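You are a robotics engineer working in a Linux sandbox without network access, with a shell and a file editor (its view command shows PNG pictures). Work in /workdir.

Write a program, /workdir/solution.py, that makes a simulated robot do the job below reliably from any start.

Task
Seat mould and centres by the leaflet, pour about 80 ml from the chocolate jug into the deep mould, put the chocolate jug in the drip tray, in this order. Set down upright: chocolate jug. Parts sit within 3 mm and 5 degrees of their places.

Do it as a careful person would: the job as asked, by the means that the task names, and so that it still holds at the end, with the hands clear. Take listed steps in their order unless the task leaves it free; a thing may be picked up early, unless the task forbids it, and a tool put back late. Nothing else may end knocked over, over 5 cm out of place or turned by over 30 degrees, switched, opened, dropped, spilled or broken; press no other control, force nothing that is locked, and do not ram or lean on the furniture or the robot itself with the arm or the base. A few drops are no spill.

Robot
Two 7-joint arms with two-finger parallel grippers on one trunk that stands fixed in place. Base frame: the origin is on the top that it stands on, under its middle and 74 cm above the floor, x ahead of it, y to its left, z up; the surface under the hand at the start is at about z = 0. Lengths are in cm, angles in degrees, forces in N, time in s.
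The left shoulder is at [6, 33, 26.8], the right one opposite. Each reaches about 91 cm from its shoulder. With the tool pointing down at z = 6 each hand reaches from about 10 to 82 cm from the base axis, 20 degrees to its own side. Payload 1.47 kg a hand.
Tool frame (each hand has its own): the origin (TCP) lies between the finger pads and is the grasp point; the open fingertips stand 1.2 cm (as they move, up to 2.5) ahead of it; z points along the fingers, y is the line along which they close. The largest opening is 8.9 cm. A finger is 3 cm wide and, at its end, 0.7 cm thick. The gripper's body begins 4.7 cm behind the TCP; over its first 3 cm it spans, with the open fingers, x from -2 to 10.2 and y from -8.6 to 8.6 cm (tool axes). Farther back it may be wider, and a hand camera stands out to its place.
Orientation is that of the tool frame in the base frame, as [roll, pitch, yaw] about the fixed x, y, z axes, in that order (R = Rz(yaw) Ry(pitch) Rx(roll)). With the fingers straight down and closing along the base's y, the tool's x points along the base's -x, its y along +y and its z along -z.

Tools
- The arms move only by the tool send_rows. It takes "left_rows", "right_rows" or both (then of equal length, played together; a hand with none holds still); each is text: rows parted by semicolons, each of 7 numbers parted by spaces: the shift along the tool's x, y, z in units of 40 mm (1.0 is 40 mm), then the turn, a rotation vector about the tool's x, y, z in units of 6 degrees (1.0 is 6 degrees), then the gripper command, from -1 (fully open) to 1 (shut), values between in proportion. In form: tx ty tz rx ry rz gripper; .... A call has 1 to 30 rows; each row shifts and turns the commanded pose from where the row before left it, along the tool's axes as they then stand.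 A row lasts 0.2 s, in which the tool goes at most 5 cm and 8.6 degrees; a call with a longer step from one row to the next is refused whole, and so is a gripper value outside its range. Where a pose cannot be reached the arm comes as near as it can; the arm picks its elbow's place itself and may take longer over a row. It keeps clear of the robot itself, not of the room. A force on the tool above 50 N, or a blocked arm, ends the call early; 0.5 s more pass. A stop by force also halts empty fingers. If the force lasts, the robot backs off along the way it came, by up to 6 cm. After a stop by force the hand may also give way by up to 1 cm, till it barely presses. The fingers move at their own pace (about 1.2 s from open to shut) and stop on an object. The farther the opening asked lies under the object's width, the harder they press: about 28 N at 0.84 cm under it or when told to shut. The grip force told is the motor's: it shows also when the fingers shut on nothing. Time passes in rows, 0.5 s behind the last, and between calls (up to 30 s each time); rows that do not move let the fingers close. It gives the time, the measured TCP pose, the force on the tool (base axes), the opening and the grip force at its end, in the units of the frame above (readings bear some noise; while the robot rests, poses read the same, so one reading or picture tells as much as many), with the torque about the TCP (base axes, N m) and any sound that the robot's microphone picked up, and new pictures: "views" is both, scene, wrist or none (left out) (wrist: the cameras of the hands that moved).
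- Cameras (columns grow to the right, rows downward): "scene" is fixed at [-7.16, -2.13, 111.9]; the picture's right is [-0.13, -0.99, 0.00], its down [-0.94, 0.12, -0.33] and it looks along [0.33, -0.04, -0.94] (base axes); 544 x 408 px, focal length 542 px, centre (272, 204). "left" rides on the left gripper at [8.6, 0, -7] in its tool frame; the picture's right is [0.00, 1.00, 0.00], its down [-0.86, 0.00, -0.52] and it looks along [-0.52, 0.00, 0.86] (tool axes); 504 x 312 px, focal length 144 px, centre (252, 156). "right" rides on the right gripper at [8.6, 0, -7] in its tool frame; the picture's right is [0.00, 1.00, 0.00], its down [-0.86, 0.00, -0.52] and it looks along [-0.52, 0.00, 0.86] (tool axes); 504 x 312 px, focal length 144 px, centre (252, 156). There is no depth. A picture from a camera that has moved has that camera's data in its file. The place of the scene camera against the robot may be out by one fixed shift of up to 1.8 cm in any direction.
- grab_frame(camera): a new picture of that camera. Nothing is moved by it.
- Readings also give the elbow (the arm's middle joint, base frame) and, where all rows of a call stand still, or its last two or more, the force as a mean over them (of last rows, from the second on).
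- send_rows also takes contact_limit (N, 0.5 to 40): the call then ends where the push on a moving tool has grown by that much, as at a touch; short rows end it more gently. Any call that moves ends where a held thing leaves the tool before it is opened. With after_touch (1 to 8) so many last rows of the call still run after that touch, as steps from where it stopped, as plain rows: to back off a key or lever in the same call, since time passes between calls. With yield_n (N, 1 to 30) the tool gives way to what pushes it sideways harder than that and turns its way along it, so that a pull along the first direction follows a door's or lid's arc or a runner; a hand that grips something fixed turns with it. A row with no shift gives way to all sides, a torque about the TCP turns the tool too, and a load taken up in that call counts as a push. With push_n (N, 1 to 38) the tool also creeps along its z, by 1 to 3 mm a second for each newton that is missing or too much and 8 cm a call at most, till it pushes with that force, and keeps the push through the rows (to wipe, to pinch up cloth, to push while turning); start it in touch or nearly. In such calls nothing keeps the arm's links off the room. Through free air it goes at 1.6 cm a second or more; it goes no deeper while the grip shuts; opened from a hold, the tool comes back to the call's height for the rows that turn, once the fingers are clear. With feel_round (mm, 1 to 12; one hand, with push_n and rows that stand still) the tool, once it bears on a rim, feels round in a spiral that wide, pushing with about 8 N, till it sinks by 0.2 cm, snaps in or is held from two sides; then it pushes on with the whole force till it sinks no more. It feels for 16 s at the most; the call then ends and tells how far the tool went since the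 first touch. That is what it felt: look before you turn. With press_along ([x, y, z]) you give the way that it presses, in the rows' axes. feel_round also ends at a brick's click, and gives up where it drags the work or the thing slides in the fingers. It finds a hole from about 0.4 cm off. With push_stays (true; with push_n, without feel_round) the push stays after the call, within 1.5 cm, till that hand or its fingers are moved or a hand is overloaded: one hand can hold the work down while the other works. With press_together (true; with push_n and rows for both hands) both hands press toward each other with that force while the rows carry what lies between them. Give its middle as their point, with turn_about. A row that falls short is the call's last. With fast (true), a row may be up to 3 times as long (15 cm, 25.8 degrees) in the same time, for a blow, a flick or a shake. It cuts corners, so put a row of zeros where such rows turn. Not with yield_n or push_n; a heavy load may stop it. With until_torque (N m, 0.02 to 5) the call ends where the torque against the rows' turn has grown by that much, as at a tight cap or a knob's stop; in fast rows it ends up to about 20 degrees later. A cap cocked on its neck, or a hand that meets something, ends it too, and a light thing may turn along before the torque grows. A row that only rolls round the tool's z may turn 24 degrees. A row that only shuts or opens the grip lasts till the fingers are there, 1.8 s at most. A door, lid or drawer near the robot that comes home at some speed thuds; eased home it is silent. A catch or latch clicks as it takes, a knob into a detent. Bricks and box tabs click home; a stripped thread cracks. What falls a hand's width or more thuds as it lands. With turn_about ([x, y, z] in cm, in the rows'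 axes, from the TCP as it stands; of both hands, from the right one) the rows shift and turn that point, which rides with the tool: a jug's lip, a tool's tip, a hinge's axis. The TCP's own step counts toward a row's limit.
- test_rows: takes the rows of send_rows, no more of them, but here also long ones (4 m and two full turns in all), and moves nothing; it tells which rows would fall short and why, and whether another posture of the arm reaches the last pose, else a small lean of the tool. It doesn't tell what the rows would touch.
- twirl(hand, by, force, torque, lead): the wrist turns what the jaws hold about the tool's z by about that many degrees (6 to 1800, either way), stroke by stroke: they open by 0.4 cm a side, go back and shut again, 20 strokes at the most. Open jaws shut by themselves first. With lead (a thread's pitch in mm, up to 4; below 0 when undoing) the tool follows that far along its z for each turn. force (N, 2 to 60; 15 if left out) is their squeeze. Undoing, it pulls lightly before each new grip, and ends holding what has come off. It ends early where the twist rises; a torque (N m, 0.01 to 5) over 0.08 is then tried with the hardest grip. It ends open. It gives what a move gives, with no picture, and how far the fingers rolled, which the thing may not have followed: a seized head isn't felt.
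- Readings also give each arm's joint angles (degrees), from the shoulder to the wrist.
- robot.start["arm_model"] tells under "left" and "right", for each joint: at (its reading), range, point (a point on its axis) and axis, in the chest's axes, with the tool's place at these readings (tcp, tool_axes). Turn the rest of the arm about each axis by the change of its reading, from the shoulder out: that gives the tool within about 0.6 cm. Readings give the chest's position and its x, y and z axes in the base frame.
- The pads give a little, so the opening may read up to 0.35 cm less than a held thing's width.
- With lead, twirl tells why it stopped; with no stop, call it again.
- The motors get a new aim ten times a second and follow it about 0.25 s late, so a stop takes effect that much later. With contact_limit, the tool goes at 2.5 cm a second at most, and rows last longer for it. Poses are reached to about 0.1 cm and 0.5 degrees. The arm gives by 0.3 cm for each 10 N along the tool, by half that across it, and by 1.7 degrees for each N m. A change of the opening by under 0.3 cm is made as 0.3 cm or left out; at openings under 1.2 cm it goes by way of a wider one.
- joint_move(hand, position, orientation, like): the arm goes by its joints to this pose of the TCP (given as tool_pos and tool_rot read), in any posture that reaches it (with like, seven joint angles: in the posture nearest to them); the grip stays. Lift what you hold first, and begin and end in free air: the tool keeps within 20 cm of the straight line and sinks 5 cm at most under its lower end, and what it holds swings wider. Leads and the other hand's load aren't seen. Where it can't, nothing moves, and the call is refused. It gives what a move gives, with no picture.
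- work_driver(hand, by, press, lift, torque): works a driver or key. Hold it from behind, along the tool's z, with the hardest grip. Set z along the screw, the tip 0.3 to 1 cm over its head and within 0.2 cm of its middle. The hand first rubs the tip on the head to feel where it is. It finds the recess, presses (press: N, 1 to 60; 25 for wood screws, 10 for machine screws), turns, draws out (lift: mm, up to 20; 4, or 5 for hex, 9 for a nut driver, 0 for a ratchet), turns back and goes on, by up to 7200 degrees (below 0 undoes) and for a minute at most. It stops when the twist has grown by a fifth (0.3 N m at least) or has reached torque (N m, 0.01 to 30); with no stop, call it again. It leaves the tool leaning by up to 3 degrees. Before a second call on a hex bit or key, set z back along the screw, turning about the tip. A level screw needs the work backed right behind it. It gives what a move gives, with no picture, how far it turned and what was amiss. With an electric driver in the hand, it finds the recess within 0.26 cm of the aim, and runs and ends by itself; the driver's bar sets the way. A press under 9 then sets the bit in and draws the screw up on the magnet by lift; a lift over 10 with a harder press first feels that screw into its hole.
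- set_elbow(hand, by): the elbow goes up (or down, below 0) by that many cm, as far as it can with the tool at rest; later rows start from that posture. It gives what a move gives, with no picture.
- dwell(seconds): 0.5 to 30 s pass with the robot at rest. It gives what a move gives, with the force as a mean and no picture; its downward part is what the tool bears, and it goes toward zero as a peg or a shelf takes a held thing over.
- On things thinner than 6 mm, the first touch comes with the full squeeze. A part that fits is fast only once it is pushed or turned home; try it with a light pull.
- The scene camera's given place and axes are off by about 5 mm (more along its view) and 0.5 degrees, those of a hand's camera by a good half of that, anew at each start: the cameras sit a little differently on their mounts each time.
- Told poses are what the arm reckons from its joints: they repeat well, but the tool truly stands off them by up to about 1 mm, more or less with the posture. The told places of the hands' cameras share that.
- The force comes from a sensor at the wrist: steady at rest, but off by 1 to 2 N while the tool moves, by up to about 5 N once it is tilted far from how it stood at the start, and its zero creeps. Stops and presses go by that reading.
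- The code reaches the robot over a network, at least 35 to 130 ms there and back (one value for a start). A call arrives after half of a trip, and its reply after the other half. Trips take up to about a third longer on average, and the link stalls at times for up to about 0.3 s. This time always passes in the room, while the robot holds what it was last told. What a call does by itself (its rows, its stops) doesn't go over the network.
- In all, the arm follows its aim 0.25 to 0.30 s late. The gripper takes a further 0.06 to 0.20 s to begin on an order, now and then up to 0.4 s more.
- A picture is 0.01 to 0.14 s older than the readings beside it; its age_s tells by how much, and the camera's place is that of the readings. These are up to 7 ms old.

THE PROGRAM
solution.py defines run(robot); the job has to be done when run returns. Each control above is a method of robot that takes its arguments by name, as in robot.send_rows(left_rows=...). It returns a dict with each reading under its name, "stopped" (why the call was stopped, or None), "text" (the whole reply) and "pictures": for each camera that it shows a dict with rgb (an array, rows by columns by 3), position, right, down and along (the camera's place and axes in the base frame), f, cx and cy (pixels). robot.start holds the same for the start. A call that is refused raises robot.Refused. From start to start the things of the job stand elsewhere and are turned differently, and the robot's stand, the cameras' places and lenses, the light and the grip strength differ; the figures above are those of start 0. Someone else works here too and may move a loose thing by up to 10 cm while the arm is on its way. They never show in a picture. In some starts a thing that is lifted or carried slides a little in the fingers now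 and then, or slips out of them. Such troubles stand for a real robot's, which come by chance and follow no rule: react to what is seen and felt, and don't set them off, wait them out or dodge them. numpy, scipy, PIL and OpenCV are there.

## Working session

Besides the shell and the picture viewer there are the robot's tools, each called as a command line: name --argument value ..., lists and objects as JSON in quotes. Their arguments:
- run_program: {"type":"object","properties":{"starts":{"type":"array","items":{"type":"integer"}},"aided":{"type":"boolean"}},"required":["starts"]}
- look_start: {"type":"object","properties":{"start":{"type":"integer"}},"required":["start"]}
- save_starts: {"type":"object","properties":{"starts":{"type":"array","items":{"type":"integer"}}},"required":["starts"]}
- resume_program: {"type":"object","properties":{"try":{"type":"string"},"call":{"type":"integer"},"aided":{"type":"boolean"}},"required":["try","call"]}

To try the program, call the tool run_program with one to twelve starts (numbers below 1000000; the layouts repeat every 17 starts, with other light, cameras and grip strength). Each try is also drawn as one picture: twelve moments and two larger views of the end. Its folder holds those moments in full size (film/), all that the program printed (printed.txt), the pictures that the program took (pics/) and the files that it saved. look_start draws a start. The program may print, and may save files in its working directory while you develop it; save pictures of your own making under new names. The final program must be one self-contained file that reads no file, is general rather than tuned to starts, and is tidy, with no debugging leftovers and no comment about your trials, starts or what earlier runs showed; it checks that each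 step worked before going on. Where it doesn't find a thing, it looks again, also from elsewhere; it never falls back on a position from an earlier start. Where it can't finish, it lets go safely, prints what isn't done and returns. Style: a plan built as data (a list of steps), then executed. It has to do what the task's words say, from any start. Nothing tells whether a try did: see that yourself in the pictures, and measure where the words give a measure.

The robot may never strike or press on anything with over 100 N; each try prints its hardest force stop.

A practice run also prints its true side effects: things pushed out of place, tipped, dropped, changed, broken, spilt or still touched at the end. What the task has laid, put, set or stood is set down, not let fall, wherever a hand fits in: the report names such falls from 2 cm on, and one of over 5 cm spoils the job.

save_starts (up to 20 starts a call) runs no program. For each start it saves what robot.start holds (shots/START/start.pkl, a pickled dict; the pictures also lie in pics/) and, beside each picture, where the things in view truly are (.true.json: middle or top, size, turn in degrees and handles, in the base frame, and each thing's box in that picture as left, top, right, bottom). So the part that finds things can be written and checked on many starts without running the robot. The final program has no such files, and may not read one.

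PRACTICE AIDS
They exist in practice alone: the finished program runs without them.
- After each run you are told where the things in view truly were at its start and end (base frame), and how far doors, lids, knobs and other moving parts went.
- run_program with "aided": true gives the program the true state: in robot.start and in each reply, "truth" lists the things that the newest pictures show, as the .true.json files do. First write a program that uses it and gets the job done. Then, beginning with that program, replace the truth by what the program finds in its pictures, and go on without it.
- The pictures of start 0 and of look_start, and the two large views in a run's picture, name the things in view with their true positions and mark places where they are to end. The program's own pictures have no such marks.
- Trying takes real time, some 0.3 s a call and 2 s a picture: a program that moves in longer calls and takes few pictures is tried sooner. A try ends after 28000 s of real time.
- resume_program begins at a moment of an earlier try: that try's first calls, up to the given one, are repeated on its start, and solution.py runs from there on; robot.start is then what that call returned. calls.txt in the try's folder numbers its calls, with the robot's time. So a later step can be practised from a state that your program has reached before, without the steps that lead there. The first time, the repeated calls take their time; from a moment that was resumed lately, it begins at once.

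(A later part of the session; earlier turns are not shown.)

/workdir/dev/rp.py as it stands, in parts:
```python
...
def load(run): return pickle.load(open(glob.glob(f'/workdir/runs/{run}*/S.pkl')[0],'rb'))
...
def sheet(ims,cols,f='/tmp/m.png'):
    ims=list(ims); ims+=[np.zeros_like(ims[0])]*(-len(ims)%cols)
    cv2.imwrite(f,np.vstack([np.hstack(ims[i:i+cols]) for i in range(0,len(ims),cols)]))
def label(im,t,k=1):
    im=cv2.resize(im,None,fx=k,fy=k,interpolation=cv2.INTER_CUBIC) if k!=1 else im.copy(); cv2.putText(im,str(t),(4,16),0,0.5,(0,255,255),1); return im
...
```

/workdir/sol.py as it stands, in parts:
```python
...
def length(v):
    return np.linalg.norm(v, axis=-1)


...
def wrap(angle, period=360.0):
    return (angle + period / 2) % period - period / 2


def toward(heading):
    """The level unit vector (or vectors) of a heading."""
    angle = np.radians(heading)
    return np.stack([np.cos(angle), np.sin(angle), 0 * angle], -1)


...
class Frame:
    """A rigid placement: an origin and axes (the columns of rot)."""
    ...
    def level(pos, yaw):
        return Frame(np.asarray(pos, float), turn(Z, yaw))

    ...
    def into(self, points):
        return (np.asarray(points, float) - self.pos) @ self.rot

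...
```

```bash
cd /workdir && for s in 7026 5017; do awk '/STEP seat the mould/{p=1} /STEP seat a/{if(p)exit} p' runs/062_start$s/log.txt | cut -c1-210; echo; done; grep -n "def settle" -A22 src/40_arms.py; grep -n "def feel" -A24 src/40_arms.py; grep -n "def seat(" -B3 -A6 src/*.py; grep -n "seat(cav\|SEATED\|seat_miss" src/*.py
```

```text
  54.5 STEP seat the mould on the carrier (call 36)
  58.0   #37 joint l [65.08 14.63 16.6 ] h-17 p10 q[14, 25, 3, 97, -2, 48, 1] o8.9 g0.0 F[-0.1, 0.0, 0.3]   
  58.0   #38 look 15 observe<locate<seat_mould
  58.0     fit mould [15] s0.97/216 [71.74 12.33  1.99] y-0.6 t0.3 moved[ 0.14 -0.17 -0.01] true [71.7 12.5  3. ] y-1.0 t0 d[ 0.04 -0.17]
  58.0     fit carrier [15] s1.00/89 [ 48.09 -15.03   0.  ] y165.3 t0.0 moved[-0.   -0.18  0.  ] true [ 48.  -14.9   0.7] y-15.0 t0 d[ 0.09 -0.13]
  58.0     mould_is_seated False
  60.8   #39 joint l [48.01 33.   37.01] h-0 p10 q[-5, -19, 4, 116, 2, 74, -1] o8.9 g0.1 F[-0.2, 0.3, 0.2]   
  62.2   #40 joint r [ 41.41 -17.88  18.09] h23 p10 q[22, -20, 1, 148, 0, 42, 0] o8.9 g0.2 F[0.5, 0.3, 0.2]   
  62.2   #41 look 16 observe<locate<seat_mould
  62.2     fit carrier [16] s1.00/96 [ 48.09 -14.86   0.  ] y165.5 t0.0 moved[-0.    0.18  0.  ] true [ 48.  -14.9   0.7] y-15.0 t0 d[0.09 0.04]
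  64.8   #42 send_ l [48.02 32.99 37.03] h-0 p10 q o5.6 g0.1 F[-0.4, 0.2, 0.2]   grip<seat_mould<carry_out
  67.0   #43 joint r [ 48.05 -32.96  37.01] h0 p10 q[0, -19, 0, 116, 0, 74, 0] o8.9 g0.1 F[0.4, 0.2, 0.2]   
  69.9   #44 joint l [69.57 12.35  9.54] h-0 p-0 q[18, 48, 1, 69, -1, 63, 18] o5.6 g0.0 F[0.0, 0.2, -0.1]   
  69.9   #45 look 17 seat_mould<carry_out<carry_out
  69.9     fit mould [17] s0.92/192 [71.75 12.4   1.99] y-0.7 t0.3 moved[0.01 0.07 0.  ] true [71.7 12.5  3. ] y-1.0 t0 d[ 0.05 -0.1 ]
  75.0   #46 send_ l [69.66 12.46  4.46] h-1 p-0 q o5.6 g0.0 F[-0.9, 0.3, 0.1] stopped in row 22 (left hand): TOUCH  play<feel<seat_mould
  77.0   #47 send_ l [69.65 12.36  4.54] h-1 p-0 q o5.6 g0.1 F[-0.6, 0.4, -0.2]   play<follow<line
  78.9   #48 send_ l [69.67 12.36  4.76] h-1 p-0 q o3.71 g24.1 F[-1.3, 0.9, 2.7]   grip<seat_mould<carry_out
  80.3   #49 send_ l [69.64 12.41  6.86] h-1 p-0 q o3.71 g23.4 F[-0.3, -0.2, -2.1]   play<follow<line
  80.3   #50 look 18 measure_hold<seat_mould<carry_out
  80.3     fit mould [18] s0.81/157 [71.7  12.36  4.04] y-0.7 t0.7 moved[-0.02 -0.09 -0.05] true [71.6 12.5  5. ] y-1.0 t0 d[ 0.1  -0.14]
  87.6   #51 send_ l [44.02  6.09  6.9 ] h-7 p-0 q o3.71 g23.5 F[-0.3, 0.2, -2.0]   play<follow<<lambda>
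  92.6   #52 send_ l [ 46.02 -14.37   7.13] h-15 p-0 q o3.71 g23.7 F[-0.1, -0.2, -1.9]   play<follow<<lambda>
  92.6   #53 look 19 measure_hold<seat_mould<carry_out
  92.6     fit mould [19] s0.85/155 [ 48.05 -14.89   4.35] y-14.7 t0.6 moved[0.05 0.03 0.04] true [ 48.  -14.8   5.3] y-15.0 t0 d[ 0.05 -0.09]
  97.4   #54 send_ l [ 46.16 -14.35   3.29] h-14 p-0 q o3.71 g23.3 F[-0.6, 0.2, -1.6] stopped in row 18 (left hand): TOUCH  play<feel<lower
  98.6   #55 send_ l [ 46.16 -14.36   3.28] h-14 p-0 q o5.6 g0.1 F[-0.4, 0.1, -0.3]   grip<let_go<seat_mould
 100.4   #56 send_ l [ 46.12 -14.37   7.28] h-14 p-0 q o5.6 g0.1 F[0.0, 0.2, -0.3]   play<follow<line
 102.5   #57 joint l [47.94 33.05 37.02] h-0 p10 q[-5, -19, 4, 116, 2, 74, -2] o5.6 g0.1 F[-0.1, 0.1, 0.0]   
 104.8   #58 joint r [ 41.5  -17.72  16.59] h23 p10 q[22, -18, 1, 149, 0, 38, 0] o8.9 g0.2 F[0.7, -0.1, 0.5]   
 104.8   #59 look 20 observe<locate<seat_mould
 104.8     fit mould [20] s0.97/216 [ 48.18 -14.8    0.57] y-14.2 t0.4 moved[ 0.39 -0.34  0.07] true [ 48.1 -14.8   1.5] y-14.0 t0 d[0.08 0.  ]
 104.8     fit carrier [20] s1.00/85 [ 48.09 -14.88   0.  ] y165.5 t0.0 moved[-0.01 -0.02  0.  ] true [ 48.  -14.9   0.7] y-15.0 t0 d[0.09 0.02]
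 104.8     mould_is_seated True

  58.2 STEP seat the mould on the carrier (call 37)
  61.5   #38 joint r [ 43.76 -28.4   16.61] h7 p10 q[11, -19, -4, 150, -2, 39, 2] o8.88 g0.0 F[-0.1, 0.2, 0.0]   
  61.5   #39 look 15 observe<locate<seat_mould
  61.5     fit mould [15] s1.00/216 [ 50.87 -27.26   2.17] y74.1 t0.2 moved[-0.13  0.24  0.17] true [ 50.8 -27.2   3. ] y-107.0 t0 d[ 0.07 -0.06]
  61.5     fit carrier [15] s0.92/83 [27.49  4.86  0.  ] y145.0 t0.0 moved[-0.42 -0.03  0.  ] true [27.9  4.9  0.7] y144.0 t0 d[-0.41 -0.04]
  61.5     mould_is_seated False
  63.5   #40 joint r [23.84 -1.37 18.17] h60 p10 q[54, -25, 6, 152, 4, 43, -2] o8.88 g0.1 F[0.3, 0.3, 0.6]   
  63.5   #41 look 16 observe<locate<seat_mould
  63.5     fit carrier [16] s1.00/104 [27.93  4.9   0.  ] y145.2 t0.0 moved[0.04 0.04 0.  ] true [27.9  4.9  0.7] y144.0 t0 d[ 0.03 -0.  ]
  65.5   #42 send_ r [23.95 -1.44 18.11] h60 p10 q o5.6 g0.1 F[-0.5, -0.2, 0.1]   grip<seat_mould<carry_out
  67.8   #43 joint r [ 50.33 -29.37   9.75] h74 p-0 q[4, 7, 1, 132, 0, 41, -69] o5.6 g0.0 F[-0.2, 0.2, 0.2]   
  67.8   #44 look 17 seat_mould<carry_out<carry_out
  67.8     fit mould [17] s0.91/192 [ 50.93 -27.09   2.17] y74.0 t0.2 moved[0.06 0.17 0.  ] true [ 50.8 -27.2   3. ] y-107.0 t0 d[0.13 0.11]
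  73.0   #45 send_ r [ 50.25 -29.04   4.54] h74 p-0 q o5.6 g0.1 F[-0.5, 0.3, 0.5] stopped in row 22 (right hand): TOUCH  play<feel<seat_mould
  74.2   #46 send_ r [ 50.25 -29.04   4.76] h74 p-0 q o5.6 g0.1 F[-0.3, -0.2, 0.1]   play<follow<line
  76.0   #47 send_ r [ 50.3  -29.03   4.8 ] h74 p-0 q o3.72 g25.3 F[-0.3, 0.3, 0.7]   grip<seat_mould<carry_out
  77.4   #48 send_ r [ 50.26 -29.14   6.83] h74 p-0 q o3.72 g26.1 F[-0.1, 0.0, -1.9]   play<follow<line
  77.4   #49 look 18 measure_hold<seat_mould<carry_out
  77.4     fit mould [18] s0.87/143 [ 50.97 -27.23   4.1 ] y74.4 t0.4 moved[ 0.08 -0.03 -0.09] true [ 50.8 -27.3   5. ] y-106.0 t0 d[0.17 0.07]
  84.3   #50 send_ r [34.87 -4.81  6.76] h127 p-0 q o3.72 g25.7 F[-0.1, 0.2, -1.6]   play<follow<<lambda>
  87.1   #51 send_ r [29.38  3.65  6.98] h145 p-0 q o3.72 g25.4 F[0.0, 0.2, -1.4]   play<follow<<lambda>
  87.1   #52 look 19 measure_hold<seat_mould<carry_out
  87.1     fit mould [19] s0.87/143 [27.77  4.9   4.24] y145.4 t0.4 moved[-0.03 -0.04 -0.02] true [27.8  4.7  5.1] y-35.0 t0 d[-0.03  0.2 ]
  90.7   #53 send_ r [29.48  3.63  3.62] h145 p0 q o3.72 g25.8 F[-2.0, 1.0, -2.3] stopped in row 14 (right hand): TOUCH  play<feel<lower
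  92.0   #54 send_ r [29.49  3.63  3.63] h145 p0 q o5.6 g0.1 F[-0.2, 0.1, 0.3]   grip<let_go<seat_mould
  93.8   #55 send_ r [29.51  3.57  7.64] h145 p1 q o5.6 g0.0 F[-0.2, 0.2, 0.2]   play<follow<line
  96.2   #56 joint r [24.25 -1.39 16.6 ] h60 p10 q[55, -23, 5, 153, 3, 40, -2] o5.56 g0.0 F[-0.4, 0.6, -0.1]   
  96.2   #57 look 20 observe<locate<seat_mould
  96.2     fit mould [20] s0.95/216 [27.97  4.79  0.7 ] y145.2 t0.5 moved[-0.29 -0.1  -0.18] true [27.9  4.7  1.5] y-36.0 t0 d[0.07 0.09]
  96.2     fit carrier [20] s1.00/94 [27.95  4.92  0.  ] y145.2 t0.0 moved[0.02 0.02 0.  ] true [27.9  4.9  0.7] y144.0 t0 d[0.05 0.02]
  96.2     mould_is_seated True

248:    def settle(self, goal):
249-        """Makes up for what the arm has missed a pose by."""
250-        for _ in range(3):
251-            if apart(self.frame.pos, goal.pos) > 0.04:
252-                self.line(goal, CREEP)
253-
254-    def sweep(self, start, goal, bulge=0.0):
255-        """A path between two poses that bulges to its left by so much, with the hand turning evenly on the arm."""
256-        shares = np.linspace(0, 1, 25)[:, None]
257-        left = unit(np.cross(Z, goal.pos - start.pos))
258-        points = start.pos + shares * (goal.pos - start.pos) + bulge * np.sin(np.pi * shares) * left
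259-        heading = np.unwrap([self.azimuth(point) for point in points], period=360)
260-        heading += np.linspace(self.twist(start), self.twist(goal), 25)
261-        return np.column_stack([points, heading, np.linspace(start.pitch, goal.pitch, 25)])
262-
263-    def row_way(self, goal, then=(), ceiling=np.inf):
264-        """The legs of the lowest clear way in rows to a pose, from which they can go on; None if there is none."""
265-        start = self.pose
266-        bulges = [bulge for bulge in (0, 5, -5, 10, -10, 16, -16, 24, -24) if abs(bulge) <= apart(start.pos, goal.pos)]
267-        ways = [stops for stops in detours(start, goal) if max(stop.pos[2] for stop in stops) < ceiling]
268-        onward = paced(as_path([goal, *then]), STEADY)
269-        for stops, bulge, late in itertools.product(ways, bulges, range(1 + (abs(goal.pitch - start.pitch) > 30))):
270-            if late:
238:    def feel(self, goal, limit, creep=1.8):
239-        """Goes down to a pose, the last stretch very slowly, until it meets that force; returns whether it did."""
240-        start = self.pose
241-        brink = goal.raised(np.clip(start.pos[2] - goal.pos[2], 0, creep))
242-        poses = paced(as_path([start, brink]), SLOW) + paced(as_path([brink, goal]), CREEP)
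243-        if self.play(poses, contact_limit=limit):
244-            return True
245-        self.confirm(goal)
246-        return False
247-
248-    def settle(self, goal):
249-        """Makes up for what the arm has missed a pose by."""
250-        for _ in range(3):
251-            if apart(self.frame.pos, goal.pos) > 0.04:
252-                self.line(goal, CREEP)
253-
254-    def sweep(self, start, goal, bulge=0.0):
255-        """A path between two poses that bulges to its left by so much, with the hand turning evenly on the arm."""
256-        shares = np.linspace(0, 1, 25)[:, None]
257-        left = unit(np.cross(Z, goal.pos - start.pos))
258-        points = start.pos + shares * (goal.pos - start.pos) + bulge * np.sin(np.pi * shares) * left
259-        heading = np.unwrap([self.azimuth(point) for point in points], period=360)
260-        heading += np.linspace(self.twist(start), self.twist(goal), 25)
261-        return np.column_stack([points, heading, np.linspace(start.pitch, goal.pitch, 25)])
262-
src/50_bench.py-5-SEATED = Frame.level(CARRIER.high * Z, 0)  # the mould, in the carrier's axes
src/50_bench.py-6-
src/50_bench.py-7-
src/50_bench.py:8:def seat(cavity):
src/50_bench.py-9-    """Where the middle of a centre belongs, in the mould's axes."""
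src/50_bench.py-10-    pocket = CAVITIES[cavity]
src/50_bench.py-11-    return np.array([pocket.x, pocket.y, pocket.low - CENTRE.low])
src/50_bench.py-12-
src/50_bench.py-13-
src/50_bench.py-14-class Bench(Rig):
src/50_bench.py:5:SEATED = Frame.level(CARRIER.high * Z, 0)  # the mould, in the carrier's axes
src/50_bench.py:8:def seat(cavity):
src/60_mould.py:13:    return bench["carrier"].frame @ SEATED @ Frame.level(np.zeros(3), turned)
src/62_centres.py:10:def seat_miss(bench, centre, cavity):
src/62_centres.py:12:    miss = length(bench["mould"].frame.into(centre.frame.pos) - seat(cavity))
src/62_centres.py:22:            goal = pose_with(HELD_STANDING, mould.frame.out(seat(cavity)), mould.frame.yaw + turned)
src/62_centres.py:77:        return pose_with(arm.hold.pos, mould.frame.out(seat(cavity)), mould.frame.yaw + turned)
src/62_centres.py:90:    centre.frame = Frame.level(at_height(centre.frame.pos, mould.frame.out(seat(cavity))[2]), 0)
src/62_centres.py:159:        if seat_miss(bench, centre, cavity) < SEAT_TOLERANCE:
src/62_centres.py:172:        centre.frame = Frame.level(mould.frame.out(seat(cavity)), 0)
src/62_centres.py:190:        if not stands or seat_miss(bench, centre, cavity) > SEAT_TOLERANCE + 0.07:
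```

```bash
cd /workdir && cat src/50_bench.py | sed -n 1,330p
```

```text
# ---------------------------------------------------------------- what is on the table

OVERLOOKS = ((48, 33, 0, 10), (46, 12, -15, -12), (62, 14, -10, 30))  # x, y, heading and pitch of the left hand
PLATES = {"carrier", "board", "tray"}
SEATED = Frame.level(CARRIER.high * Z, 0)  # the mould, in the carrier's axes


def seat(cavity):
    """Where the middle of a centre belongs, in the mould's axes."""
    pocket = CAVITIES[cavity]
    return np.array([pocket.x, pocket.y, pocket.low - CENTRE.low])


class Bench(Rig):
    """The robot with all that it has found and done."""

    def __init__(self, robot):
        super().__init__(robot)
        self.recipe, self.views = [], []
        self.seated, self.doubts, self.mould_in_doubt = {}, Counter(), False
        self.first_fill = None

    def __getitem__(self, name):
        return next(thing for thing in self.things if thing.name == name)

    @property
    def centres(self):
        return [thing for thing in self.things if thing.name in LOOKS]

    def screens(self, thing):
        """The things that may hide part of a thing."""
        return [other for other in self.things if other is not thing and other.name in ("mould", "jug", *LOOKS)
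                and other.distance(thing.frame.pos) < thing.radius + 5]

    def floor(self, points):
        """The height of what a centre would stand on."""
        heights = np.zeros(points.shape[:-1])
        for name, part in (("board", BOARD), ("carrier", CARRIER), ("mould", replace(MOULD, high=CAVITY.high))):
            frame = self[name].frame
            heights = np.where(flat_distance([part], frame.into(points)) < 0, frame.pos[2] + part.high, heights)
        in_cavity = flat_distance(CAVITIES.values(), self["mould"].frame.into(points)) < 0
        return heights - in_cavity * (CAVITY.high - CAVITY.low)

    def free_places(self, near, clearance, but=None):
        """Places on the bare table with so much room round them, the nearest first."""
        points = grid(range(18, 80, 3), range(-60, 61, 3), [0.0])
        points = points[np.minimum(self.inland(points) - 2, self.gaps(points + 0.5 * Z, (TABLE, but))) > clearance]
        return points[length(points - at_height(near, 0)).argsort()]

    # Looking for things

    def overview(self):
        views = []
        for arm in self.arms:
            for x, y, heading, pitch in OVERLOOKS:
                side = arm.model.side
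                with suppress(Blocked):
                    arm.go(Pose(np.array([x, side * y, arm.home.pos[2]]), side * heading, pitch))
                    views.append(arm.look())
        return views

    def lookouts(self, distance, near):
        """Views of one part of the table after another."""
        points = grid(range(14, 100, 22), range(-55, 56, 22), [0.0])
        points = points[self.table.distance(points) < 1]
        for point in points[length(points - near).argsort()]:
            with suppress(Blocked):
                yield self.observe(point, distance)

    def spot(self, name, chart):
        """The level frame at which a chart shows a thing on the table, or None; a plate is not where another is."""
        sign, allowed = SIGNS[name], self.table.distance(chart.points) < 0.01
        for thing in self.things:
            if name in PLATES and thing.name in PLATES - {name}:
                allowed &= thing.distance(chart.points) > 0.01
        frame, score = chart.match(chart.layer(sign.looks, sign.height), sign.stencil, sign.reach, sign.yaws, allowed)
        return frame if score > sign.least else None

    def find(self, name, views):
        """Where on the table a thing is; while some views do not show it, more are taken from elsewhere."""
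        views, lookouts = list(views), self.lookouts(42, self.table.frame.pos)
        while True:
            frame = self.spot(name, Chart(views[-8:]))
            if frame:
                return frame
            views.append(next(lookouts, None))
            if views[-1] is None:
                raise Setback(f"the {name} is nowhere to be seen")

    def measure(self, thing, views, ways=LEVEL, reaches=(6, 3, 2)):
        """Corrects a thing's frame from some views and returns whether they bear it out."""
        squashed = thing.name == "mould" and any(arm.held is thing for arm in self.arms)
        shape = SHAPES["held mould" if squashed else thing.name]
        found = best_of(fit(shape, thing.frame, views, ways, some, self.screens(thing)) for some in (reaches, (3, 2)))
        if found.support < LEAST_SUPPORT[thing.name] or found.count < 30:
            return False
        thing.frame = found.frame
        return True

    def check_place(self, name, view, ways=LEVEL, leeway=0.6, reaches=(6, 3, 2)):
        """Measures a thing again, which has to be about where it was."""
        thing = self[name]
        before = thing.frame
        if not self.measure(thing, [view], ways, reaches) or apart(thing.frame.pos, before.pos) > leeway:
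            thing.frame = before
            raise Setback(f"the {name} is not where it was")

    def locate(self, name, distance=22.0):
        """Looks at a thing from above, wherever it has got to, measures it and returns the view."""
        thing = self[name]
        for farther in (0, 0, 12, None, 0):
            if farther is None:
                self.move(thing, self.find(name, self.overview()))
                continue
            aim = at_height(thing.frame.pos, SIGNS[name].height)
            view = self.observe(aim, distance + farther)
            frame = self.spot(name, Chart.around([view], aim, 28, 0.4))
            if frame:
                self.move(thing, frame)
                ways = FREE if name == "mould" else LEVEL
                if apart(frame.pos, aim) < 4 and self.measure(thing, [view], ways, (8, 5, 3, 2)):
                    if name == "jug":
                        self.orient_jug(view)
                    return view
        raise Setback(f"the {name} cannot be made out")

    def orient_jug(self, view):
        """Measures the jug anew, on the table or in the tray, with its spout wherever that fits best."""
        jug = self["jug"]
        place = at_height(jug.frame.pos, TRAY_FLOOR * (self["tray"].distance(jug.frame.pos) < 0.5))
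        place = fit(SHAPES["jug"], Frame.level(place, jug.frame.yaw), [view], SHIFTS[:2], (4, 2)).frame.pos
        jug.frame = best_of(fit(SHAPES["jug"], Frame.level(place, yaw), [view], LEVEL, (3, 2))
                            for yaw in range(0, 360, 12)).frame

    @staticmethod
    def move(thing, frame):
        """Notes a rough new place; all but the jug look the same when turned half round."""
        yaw = thing.frame.yaw + wrap(frame.yaw - thing.frame.yaw, 360 if thing.name == "jug" else 180)
        thing.frame = Frame.level(at_height(frame.pos, thing.frame.pos[2]), yaw)

    # Keeping count of the centres

    def notice_centres(self, chart):
        """Adds the centres that a chart newly shows, forgets loose ones that it lacks, and returns its blobs."""
        chart.views = [view.without(self["leaflet"]) for view in chart.views]
        allowed = self.table.distance(chart.points) < 0.01
        for thing in self.things + self.fixtures:
            if thing.name not in (*LOOKS, *PLATES, "mould"):
                allowed &= thing.distance(chart.points + 2 * Z) > (3.0 if thing.name == "jug" else 0.6)
        blobs = list(chart.centres(allowed))
        unseen = chart.points[np.isnan(chart.layer(green, 2.0))]
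        for centre in self.centres:
            place = at_height(centre.frame.pos, 0)
            in_view = (length(place - chart.points.mean((0, 1))) < 0.3 * chart.step * len(chart.points)
                       and length(unseen - place).min(initial=9) > 1.5)
            there = any(kind == centre.name and apart(blob, place) < 2.0 for kind, blob in blobs)
            if in_view and not there and centre not in self.seated.values():
                self.things.remove(centre)
        for kind, blob in blobs:
            if all(apart(blob, centre.frame.pos) > 2.2 + 0.6 * (kind == centre.name) for centre in self.centres):
                self.things.append(Thing(kind, Frame.level(at_height(blob, self.floor(blob) + 1), 0), (CENTRE,)))
        return blobs

    def loose_centre(self, kind):
        """The unseated centre of a kind that is nearest to the mould; if none is known, the table is searched."""
        mould = self["mould"].frame.pos
        lookouts = self.lookouts(26, mould)
        while True:
            loose = [centre for centre in self.centres
                     if centre.name == kind and centre not in self.seated.values() and self.doubts[centre] < 2]
            if loose:
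                return min(loose, key=lambda centre: (self.doubts[centre], apart(centre.frame.pos, mould)))
            view = next(lookouts, None)
            if view is None:
                self.doubts.clear()
                raise Setback(f"no {kind} centre is left to be seen")
            self.notice_centres(Chart.around([view], view.frame.pos, 20, 0.3))

    def refit(self, centre, views):
        """Fits a centre again at the height and in the attitude that it is thought to have."""
        upright = "seated centre" if self["mould"].distance(centre.frame.pos) < 0 else "standing centre"
        shape = SHAPES[upright if centre.frame.tilt < 3 else "centre"]
        return fit(shape, centre.frame, views, sliding(centre.frame), (4, 2.5, 2), self.screens(centre))

    def study(self, centre):
        """Finds out exactly where and how a centre stands or lies, and returns the views that show it."""
        blobs = []
        with suppress(Blocked):
            view = self.observe(centre.frame.pos, 17)
            blobs = [blob for kind, blob in self.notice_centres(Chart.around([view], centre.frame.pos, 14, 0.25))
                     if kind == centre.name and apart(blob, centre.frame.pos) < 2.0]
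        if not blobs:
            self.things = [thing for thing in self.things if thing is not centre]
            raise Setback(f"the {centre.name} centre is not to be seen where it was")
        blob = min(blobs, key=lambda blob: apart(blob, centre.frame.pos))
        centre.frame = Frame.level(at_height(blob, self.floor(blob) + 1), 0)
        standing = self.refit(centre, [view])
        reach = 0.9 if self["mould"].distance(blob) < 2 else 2.0
        floors = self.floor(standing.frame.pos + reach * toward(np.arange(0, 360, 30)))
        lying = best_of(fit(SHAPES["centre"], frame, [view], ROLLING, (3, 2)) for frame in lying_at(centre.frame.pos))
        if standing.support > max(0.7, lying.support + 0.1) and np.ptp(floors) < 0.1:
            centre.frame = standing.frame
            return [view]

        views = [view]
        for turned in (0, 90):
            along = bearing(lying.frame.rot[:, 2]) + turned
            heading = self.active.azimuth(blob) + wrap(along - self.active.azimuth(blob), 180)
            with suppress(Blocked):
                views.append(self.observe(centre.frame.pos, 16, heading, 45))
        best = best_of(fit(SHAPES["centre"], frame, views, ROUND, (4, 3, 2, 2), self.screens(centre))
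                       for frame in (standing.frame, *lying_at(lying.frame.pos)))
        if best.support < 0.55:
            self.doubts[centre] += 1
            raise Setback(f"the {centre.name} centre cannot be made out")
        place, axis = best.frame.pos, best.frame.rot[:, 2] * np.sign(best.frame.rot[2, 2])
        lean, rest = np.degrees(np.arccos(axis[2])), self.floor(place) + 1
        if abs(place[2] - rest) < 0.4 and lean < 10:
            centre.frame = Frame.level(at_height(place, rest), 0)
            centre.frame = self.refit(centre, views).frame
        elif abs(place[2] - rest) < 0.4 and lean > 78:
            centre.frame = leaning(at_height(place, rest), bearing(axis), 90)
        else:
            centre.frame = leaning(place, bearing(axis), lean)
        return views


def leaning(place, heading, lean):
    return Frame(place, turn(Z, heading) @ turn(Y, lean))


def lying_at(place):
    return [leaning(place, heading, 90) for heading in range(0, 180, 30)]


def possible_walls(bench):
    """Walls on three sides, as near as they could be while the arms have room where they are and over the table."""
    points = np.vstack([part for arm in bench.arms for part in (arm.model.links(arm.posture[None])[0],
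                                                                arm.frame.out(hand_spheres(FULL_OPENING)[:, :3]))])
    for heading, least in ((90, 48), (0, 72), (-90, 48)):
        reach = max(least, (points @ toward(heading)).max() + LINK_RADIUS)
        yield Thing("wall", Frame.level(reach * toward(heading), heading), (WALL,))


def survey(bench):
    """Finds the table, the walls by it and everything on it."""
    robot_parts = [thing for thing in bench.fixtures if thing.name != "wall"]
    bench.fixtures = [*robot_parts, *possible_walls(bench)]
    bench.things = [Thing("unexplored", ORIGIN, (UNEXPLORED,))]
    views = [arm.look() for arm in bench.arms]
    for arm in bench.arms:
        arm.go_home()
    views += bench.overview()
    for camera in (arm.camera for arm in bench.arms):
        camera.table = max((view.table_colour() for view in views if view.camera is camera), key=strength)
    chart = Chart(views)
    bench.table = chart.table()
    shoulders = np.array([arm.model.shoulder for arm in bench.arms])
    bench.fixtures = robot_parts + [wall for wall in chart.walls(bench.table) if wall.distance(shoulders).min() > 11]
    bench.things = []
    for name in SIGNS:
        bench.things.append(Thing(name, bench.find(name, views), PARTS[name]))
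    bench["leaflet"].frame @= SHEET_LEAN
    mould = bench["mould"]
    bench.things.append(Thing("rest", mould.frame, (MOULD_REST,)))
    mould.frame @= Frame.level(MOULD_REST.high * Z, 0)
    bench.notice_centres(Chart(views, step=0.4))
    bench.views = views


def calibrate_camera(bench, arm):
    """Learns how a camera sits on its hand by looking at the carrier from three sides."""
    carrier, board = bench["carrier"], bench["board"]
    views = [bench.observe(carrier.frame.pos, distance, arm.azimuth(carrier.frame.pos) + twist, pitch, [arm])
             for twist, distance, pitch in ((-90, 25, 10), (0, 21, 25), (90, 25, 10))]
    bench.move(carrier, bench.find("carrier", views))
    found = calibrate(SHAPES["carrier"], carrier.frame, views)
    if found.support < 0.85:
        arm.camera.error = np.zeros(6)
        carrier.frame, board.frame = board.frame, carrier.frame
        raise Setback("the carrier's outline does not fit; it may have been mixed up with the board")
    carrier.frame = found.frame
    bench.views += views


def study_leaflet(bench):
    sheet, views = bench["leaflet"].frame, []
    bench.measure(bench["board"], bench.views)
    for aim, distance, turned in (((6, 17, 0), 30, 0), ((8, 21, 0), 24, 20), ((0, 10, 0), 26, -20)):
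        views.append(bench.observe(sheet.out(aim), distance, sheet.yaw + 90 + turned, 55))
        for some in (views[-1:], views):
            with suppress(Setback):
                bench.recipe = read_leaflet(some, sheet)
                return
    bench["leaflet"].frame = bench.find("leaflet", bench.overview()) @ SHEET_LEAN
    raise Setback("the leaflet cannot be read")
```

```bash
cd /workdir && cat > dev/errs2.py <<'E'
"""measured mould offset (log) against the truth"""
from rp import *
import re
np.set_printoptions(suppress=True,precision=2,linewidth=200)
G=np.array([[x,y,0] for x in(-6.9,-2.3,2.3,6.9) for y in(-3.6,0,3.6)])
rows=[]
def P(l):
    m=re.search(r's[\d.]+/\d+ \[([^\]]*)\] y([-\d.]+)',l); return np.array(m.group(1).split(),float),float(m.group(2))
for pat in sys.argv[1:]:
  for d in sorted(glob.glob(f'/workdir/runs/{pat}_start*')):
    if not os.path.exists(d+'/S.pkl'): continue
    S=pickle.load(open(d+'/S.pkl','rb')); best=None
    for s in S:
        T=s['truth'] or []; m=[t for t in T if t['name']=='deep mould']; c=[t for t in T if t['name']=='steel carrier']; Q=[t for t in T if t['name'].endswith('centre')]
        if m and c and len(Q)==12: best=m[0],c[0],Q
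    if not best: continue
    m,c,Q=best
    hs=[s for s in S if s['tag'].startswith('measure_hold')]; hx=hs[-1]['tool'][1][:,0]
    yaw=c['yaw']+180*(toward(c['yaw'])@hx<0)
    C=Frame.level(np.array(c['centre']),yaw); X_=np.array([p['centre'] for p in Q])
    L=C.into(X_)*(1,1,0); E=L-G[length(L[:,None]-G).argmin(1)]; g=L-E
    if length(E).max()>0.8: continue
    mo=C.into(np.array(m['centre']))[:2]; mean=E.mean(0)[:2]
    lines=open(d+'/log.txt').read().split('\n'); offs=[]
    for i,l in enumerate(lines):
        if 'mould_is_seated True' in l:
            cp,cy=P(lines[i-1]); j=i-2
            while 'fit mould' not in lines[j]: j-=1
            mp,my=P(lines[j]); offs.append([*((mp-cp)@C.rot)[:2],wrap(my-cy,180),mp[2]])
    offs=np.array(offs); rows.append([*mo,*mean,*offs[0,:2],*offs[-1,:2],offs[0,2],offs[-1,2],hs[-1]['hand']=='left'])
    print(d.split('/')[-1],hs[-1]['hand'][0],'true mould',mo,'centres',mean,'measured',offs[0],offs[-1])
R=np.array(rows); np.set_printoptions(precision=3)
print('true-first',(R[:,:2]-R[:,4:6]).std(0),(R[:,:2]-R[:,4:6]).mean(0),'centres-first',(R[:,2:4]-R[:,4:6]).std(0),'first-last',(R[:,4:6]-R[:,6:8]).std(0),'yaw',R[:,8].std(),(R[:,8]-R[:,9]).std())
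for k in (0,0.4,0.5,0.6,0.7,1): print(k,'vs carrier',np.sqrt(((R[:,2:4]-k*R[:,4:6])**2).mean(0)),'vs mould',np.sqrt(((R[:,2:4]-R[:,:2]-k*R[:,4:6])**2).mean(0)))
for h in (0,1): print('hand',h,R[R[:,-1]==h][:,4:10].mean(0),R[R[:,-1]==h][:,4:10].std(0))
E
./py dev/errs2.py 045 047 048 049 051 058 059 061 062
```

```text
045_start343 r true mould [0. 0.] centres [0.03 0.04] measured [0.02 0.04 0.   0.6 ] [0.02 0.03 0.   0.68]
045_start344 r true mould [-0.1  -0.03] centres [-0.09 -0.06] measured [-0.06 -0.01  0.    0.54] [-0.08 -0.    0.1   0.66]
045_start345 l true mould [0.07 0.12] centres [0.07 0.11] measured [ 0.07  0.03 -0.3   0.56] [ 0.08  0.04 -0.3   0.55]
045_start346 r true mould [0.1  0.03] centres [ 0.05 -0.04] measured [ 0.03 -0.04  0.4   0.63] [ 0.04 -0.04  0.5   0.59]Traceback (most recent call last):
  File "/workdir/dev/errs2.py", line 18, in <module>
    hs=[s for s in S if s['tag'].startswith('measure_hold')]; hx=hs[-1]['tool'][1][:,0]
                                                                 ~~^^^^
IndexError: list index out of range
```

```bash
cd /workdir && sed -i "s/\]; hx=hs\[-1\]\['tool'\]\[1\]\[:,0\]/]\n    if not hs: continue\n    hx=hs[-1]['tool'][1][:,0]/" dev/errs2.py && ./py dev/errs2.py 045 048 049 051 058 059 061 062
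```

```text
045_start343 r true mould [0. 0.] centres [0.03 0.04] measured [0.02 0.04 0.   0.6 ] [0.02 0.03 0.   0.68]
045_start344 r true mould [-0.1  -0.03] centres [-0.09 -0.06] measured [-0.06 -0.01  0.    0.54] [-0.08 -0.    0.1   0.66]
045_start345 l true mould [0.07 0.12] centres [0.07 0.11] measured [ 0.07  0.03 -0.3   0.56] [ 0.08  0.04 -0.3   0.55]
045_start346 r true mould [0.1  0.03] centres [ 0.05 -0.04] measured [ 0.03 -0.04  0.4   0.63] [ 0.04 -0.04  0.5   0.59]
045_start350 r true mould [ 0.09 -0.11] centres [ 0.12 -0.07] measured [ 0.08 -0.04 -0.2   0.58] [ 0.07 -0.05 -0.1   0.65]
045_start356 r true mould [0. 0.] centres [-0.   -0.07] measured [-0.04  0.    0.1   0.62] [-0.02 -0.01  0.    0.56]
048_start348 l true mould [-0.03  0.09] centres [-0.01  0.1 ] measured [ 0.03  0.1  -0.1   0.73] [0.02 0.1  0.   0.6 ]
048_start351 r true mould [0. 0.] centres [-0.03 -0.04] measured [-0.07  0.01  0.    0.66] [-0.06 -0.02  0.1   0.64]
048_start352 r true mould [0. 0.] centres [-0.01  0.03] measured [0.04 0.01 0.   0.69] [ 0.03 -0.02  0.    0.56]
048_start353 r true mould [0. 0.] centres [-0.02 -0.04] measured [ 0.01 -0.02  0.1   0.76] [-0.   -0.01  0.1   0.63]
048_start357 r true mould [0. 0.] centres [ 0.03 -0.02] measured [-0.07 -0.04  0.    0.79] [-0.07 -0.03  0.    0.79]
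048_start362 l true mould [0.1  0.03] centres [0.04 0.06] measured [ 0.05 -0.02 -0.7   0.69] [ 0.05 -0.02 -0.7   0.68]
048_start365 l true mould [0. 0.] centres [ 0.05 -0.01] measured [ 0.04 -0.02 -0.2   0.59] [ 0.04 -0.01 -0.3   0.58]
049_start5001 r true mould [0. 0.] centres [ 0.09 -0.02] measured [0.08 0.   0.1  0.65] [ 0.04 -0.    0.    0.61]
049_start5002 r true mould [ 0.03 -0.1 ] centres [ 0.03 -0.03] measured [-0.02  0.    0.1   0.74] [-0.03 -0.01  0.2   0.58]
049_start5003 l true mould [-0.03  0.1 ] centres [-0.06  0.09] measured [-0.07 -0.01  0.    0.69] [-0.07 -0.02 -0.1   0.74]
049_start5004 r true mould [0. 0.] centres [ 0.   -0.03] measured [ 0.02 -0.04  0.2   0.74] [ 0.03 -0.05  0.2   0.69]
049_start5005 r true mould [ 0.1  -0.03] centres [ 0.12 -0.12] measured [ 0.08 -0.07  0.    0.63] [ 0.07 -0.1  -0.1   0.62]
049_start5006 l true mould [0. 0.] centres [-0.05  0.07] measured [0.02 0.05 0.   0.67] [0.02 0.06 0.   0.56]
049_start5007 r true mould [0. 0.] centres [-0.02 -0.06] measured [0.02 0.05 0.1  0.72] [0.02 0.02 0.2  0.66]
049_start5008 r true mould [0. 0.] centres [ 0.05 -0.04] measured [0.02 0.01 0.   0.66] [ 0.02 -0.01  0.    0.66]
049_start5009 r true mould [ 0.01 -0.1 ] centres [ 0.05 -0.07] measured [-0.    0.01  0.1   0.64] [ 0.01 -0.04  0.1   0.73]
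049_start5010 r true mould [0.  0.1] centres [0.13 0.1 ] measured [0.05 0.09 0.   0.61] [0.03 0.08 0.1  0.74]
051_start5014 r true mould [-0.09  0.11] centres [-0.13  0.05] measured [-0.09  0.1   0.    0.74] [-0.08  0.09  0.    0.68]
051_start5017 r true mould [-0.14  0.02] centres [-0.14  0.08] measured [-0.09  0.04  0.1   0.69] [-0.09  0.05  0.1   0.66]
058_start7002 r true mould [0.13 0.06] centres [0.14 0.09] measured [ 0.07  0.07 -0.1   0.59] [ 0.07  0.09 -0.1   0.58]
058_start7003 r true mould [-0.11 -0.09] centres [-0.16 -0.08] measured [-0.09 -0.03  0.4   0.69] [-0.07 -0.02  0.2   0.62]
058_start7007 r true mould [-0.01 -0.1 ] centres [ 0.02 -0.1 ] measured [ 0.05 -0.07 -0.1   0.63] [ 0.04 -0.07 -0.2   0.56]
058_start7026 l true mould [0.07 0.12] centres [0.2  0.19] measured [0.1  0.11 0.1  0.59] [0.09 0.11 0.1  0.61]
058_start7029 l true mould [0. 0.] centres [-0.06  0.03] measured [ 0.03  0.04 -0.2   0.75] [-0.02  0.05 -0.3   0.63]
058_start7068 r true mould [-0.  -0.1] centres [ 0.04 -0.07] measured [-0.01 -0.05 -0.2   0.63] [-0.02 -0.05 -0.2   0.64]
058_start7094 l true mould [-0.03  0.1 ] centres [0.03 0.15] measured [-0.01  0.09  0.3   0.56] [-0.02  0.08  0.2   0.58]
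058_start7098 r true mould [-0.1  -0.02] centres [-0.09 -0.05] measured [-0.11  0.02  0.2   0.66] [-0.12 -0.03  0.3   0.54]
058_start7113 r true mould [0.12 0.07] centres [0.15 0.05] measured [ 0.02  0.03 -0.1   0.52] [-0.    0.03 -0.2   0.65]
059_start7000 r true mould [-0.1 -0.1] centres [-0.22 -0.14] measured [-0.07 -0.09  0.    0.55] [-0.09 -0.08 -0.1   0.65]
059_start7043 l true mould [-0.03  0.1 ] centres [0.04 0.15] measured [-0.05  0.03  0.4   0.58] [-0.04  0.01  0.4   0.57]
059_start7046 l true mould [-0.03  0.09] centres [-0.05  0.1 ] measured [0.   0.11 0.   0.57] [-0.01  0.14  0.    0.59]
059_start7080 l true mould [0.06 0.13] centres [0.08 0.15] measured [0.09 0.13 0.   0.64] [0.03 0.13 0.   0.58]
059_start7084 r true mould [0.  0.1] centres [0.   0.04] measured [0.01 0.04 0.4  0.71] [0.02 0.03 0.4  0.61]
059_start7095 r true mould [-0.1  -0.03] centres [-0.09  0.03] measured [-0.07 -0.    0.4   0.58] [-0.08 -0.01  0.4   0.53]
059_start7119 r true mould [ 0.1 -0.1] centres [ 0.17 -0.11] measured [ 0.1  -0.08  0.    0.65] [ 0.06 -0.06  0.1   0.58]
061_start5023 l true mould [0.06 0.13] centres [0.09 0.12] measured [ 0.07  0.1  -0.1   0.6 ] [ 0.07  0.11 -0.1   0.58]
061_start5030 r true mould [0.13 0.06] centres [0.04 0.09] measured [0.05 0.07 0.   0.56] [0.05 0.07 0.   0.54]
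062_start5017 r true mould [-0.12  0.16] centres [-0.18  0.11] measured [-0.09  0.09  0.    0.7 ] [-0.09  0.12  0.    0.68]
062_start5030 r true mould [0.03 0.09] centres [-0.01  0.06] measured [0.04 0.08 0.   0.55] [ 0.03  0.09 -0.1   0.53]
062_start7003 r true mould [0. 0.] centres [-0.05 -0.05] measured [ 0.05  0.04 -0.3   0.64] [ 0.03  0.03 -0.4   0.52]
062_start7026 l true mould [0.07 0.12] centres [0.17 0.17] measured [0.07 0.1  0.3  0.57] [0.06 0.08 0.2  0.59]
true-first [0.041 0.045] [-0.003 -0.   ] centres-first [0.06 0.05] first-last [0.016 0.018] yaw 0.20573488942355211 0.07504337058956836
0 vs carrier [0.095 0.087] vs mould [0.052 0.042]
0.4 vs carrier [0.077 0.069] vs mould [0.048 0.044]
0.5 vs carrier [0.073 0.065] vs mould [0.049 0.046]
0.6 vs carrier [0.07  0.061] vs mould [0.05  0.049]
0.7 vs carrier [0.067 0.057] vs mould [0.052 0.053]
1 vs carrier [0.06 0.05] vs mould [0.062 0.066]
hand 0 [-0.001  0.007 -0.006 -0.     0.052  0.048] [0.061 0.051 0.056 0.054 0.165 0.186]
hand 1 [ 0.031  0.06   0.02   0.061 -0.036 -0.064] [0.048 0.049 0.045 0.052 0.269 0.264]
```

```bash
cd /workdir && ls runs/063_start5036/film && ./py - <<'E'
from rp import *
ims=[]
for s in range(5033,5045):
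    f=sorted(glob.glob(f'/workdir/runs/063_start{s}/film/*.png'))
    f=[x for x in f if 'end' not in os.path.basename(x)] or f
    im=cv2.imread(f[-1]); ims.append(label(cv2.resize(im,(480,360),interpolation=cv2.INTER_AREA),f'{s} {os.path.basename(f[-1])} {im.shape}'))
sheet(ims,3)
E
```

```text
00_0s.png
01_23s.png
02_63s.png
03_97s.png
04_138s.png
05_174s.png
06_251s.png
07_316s.png
08_433s.png
09_537s.png
10_697s.png
11_766s.png
```

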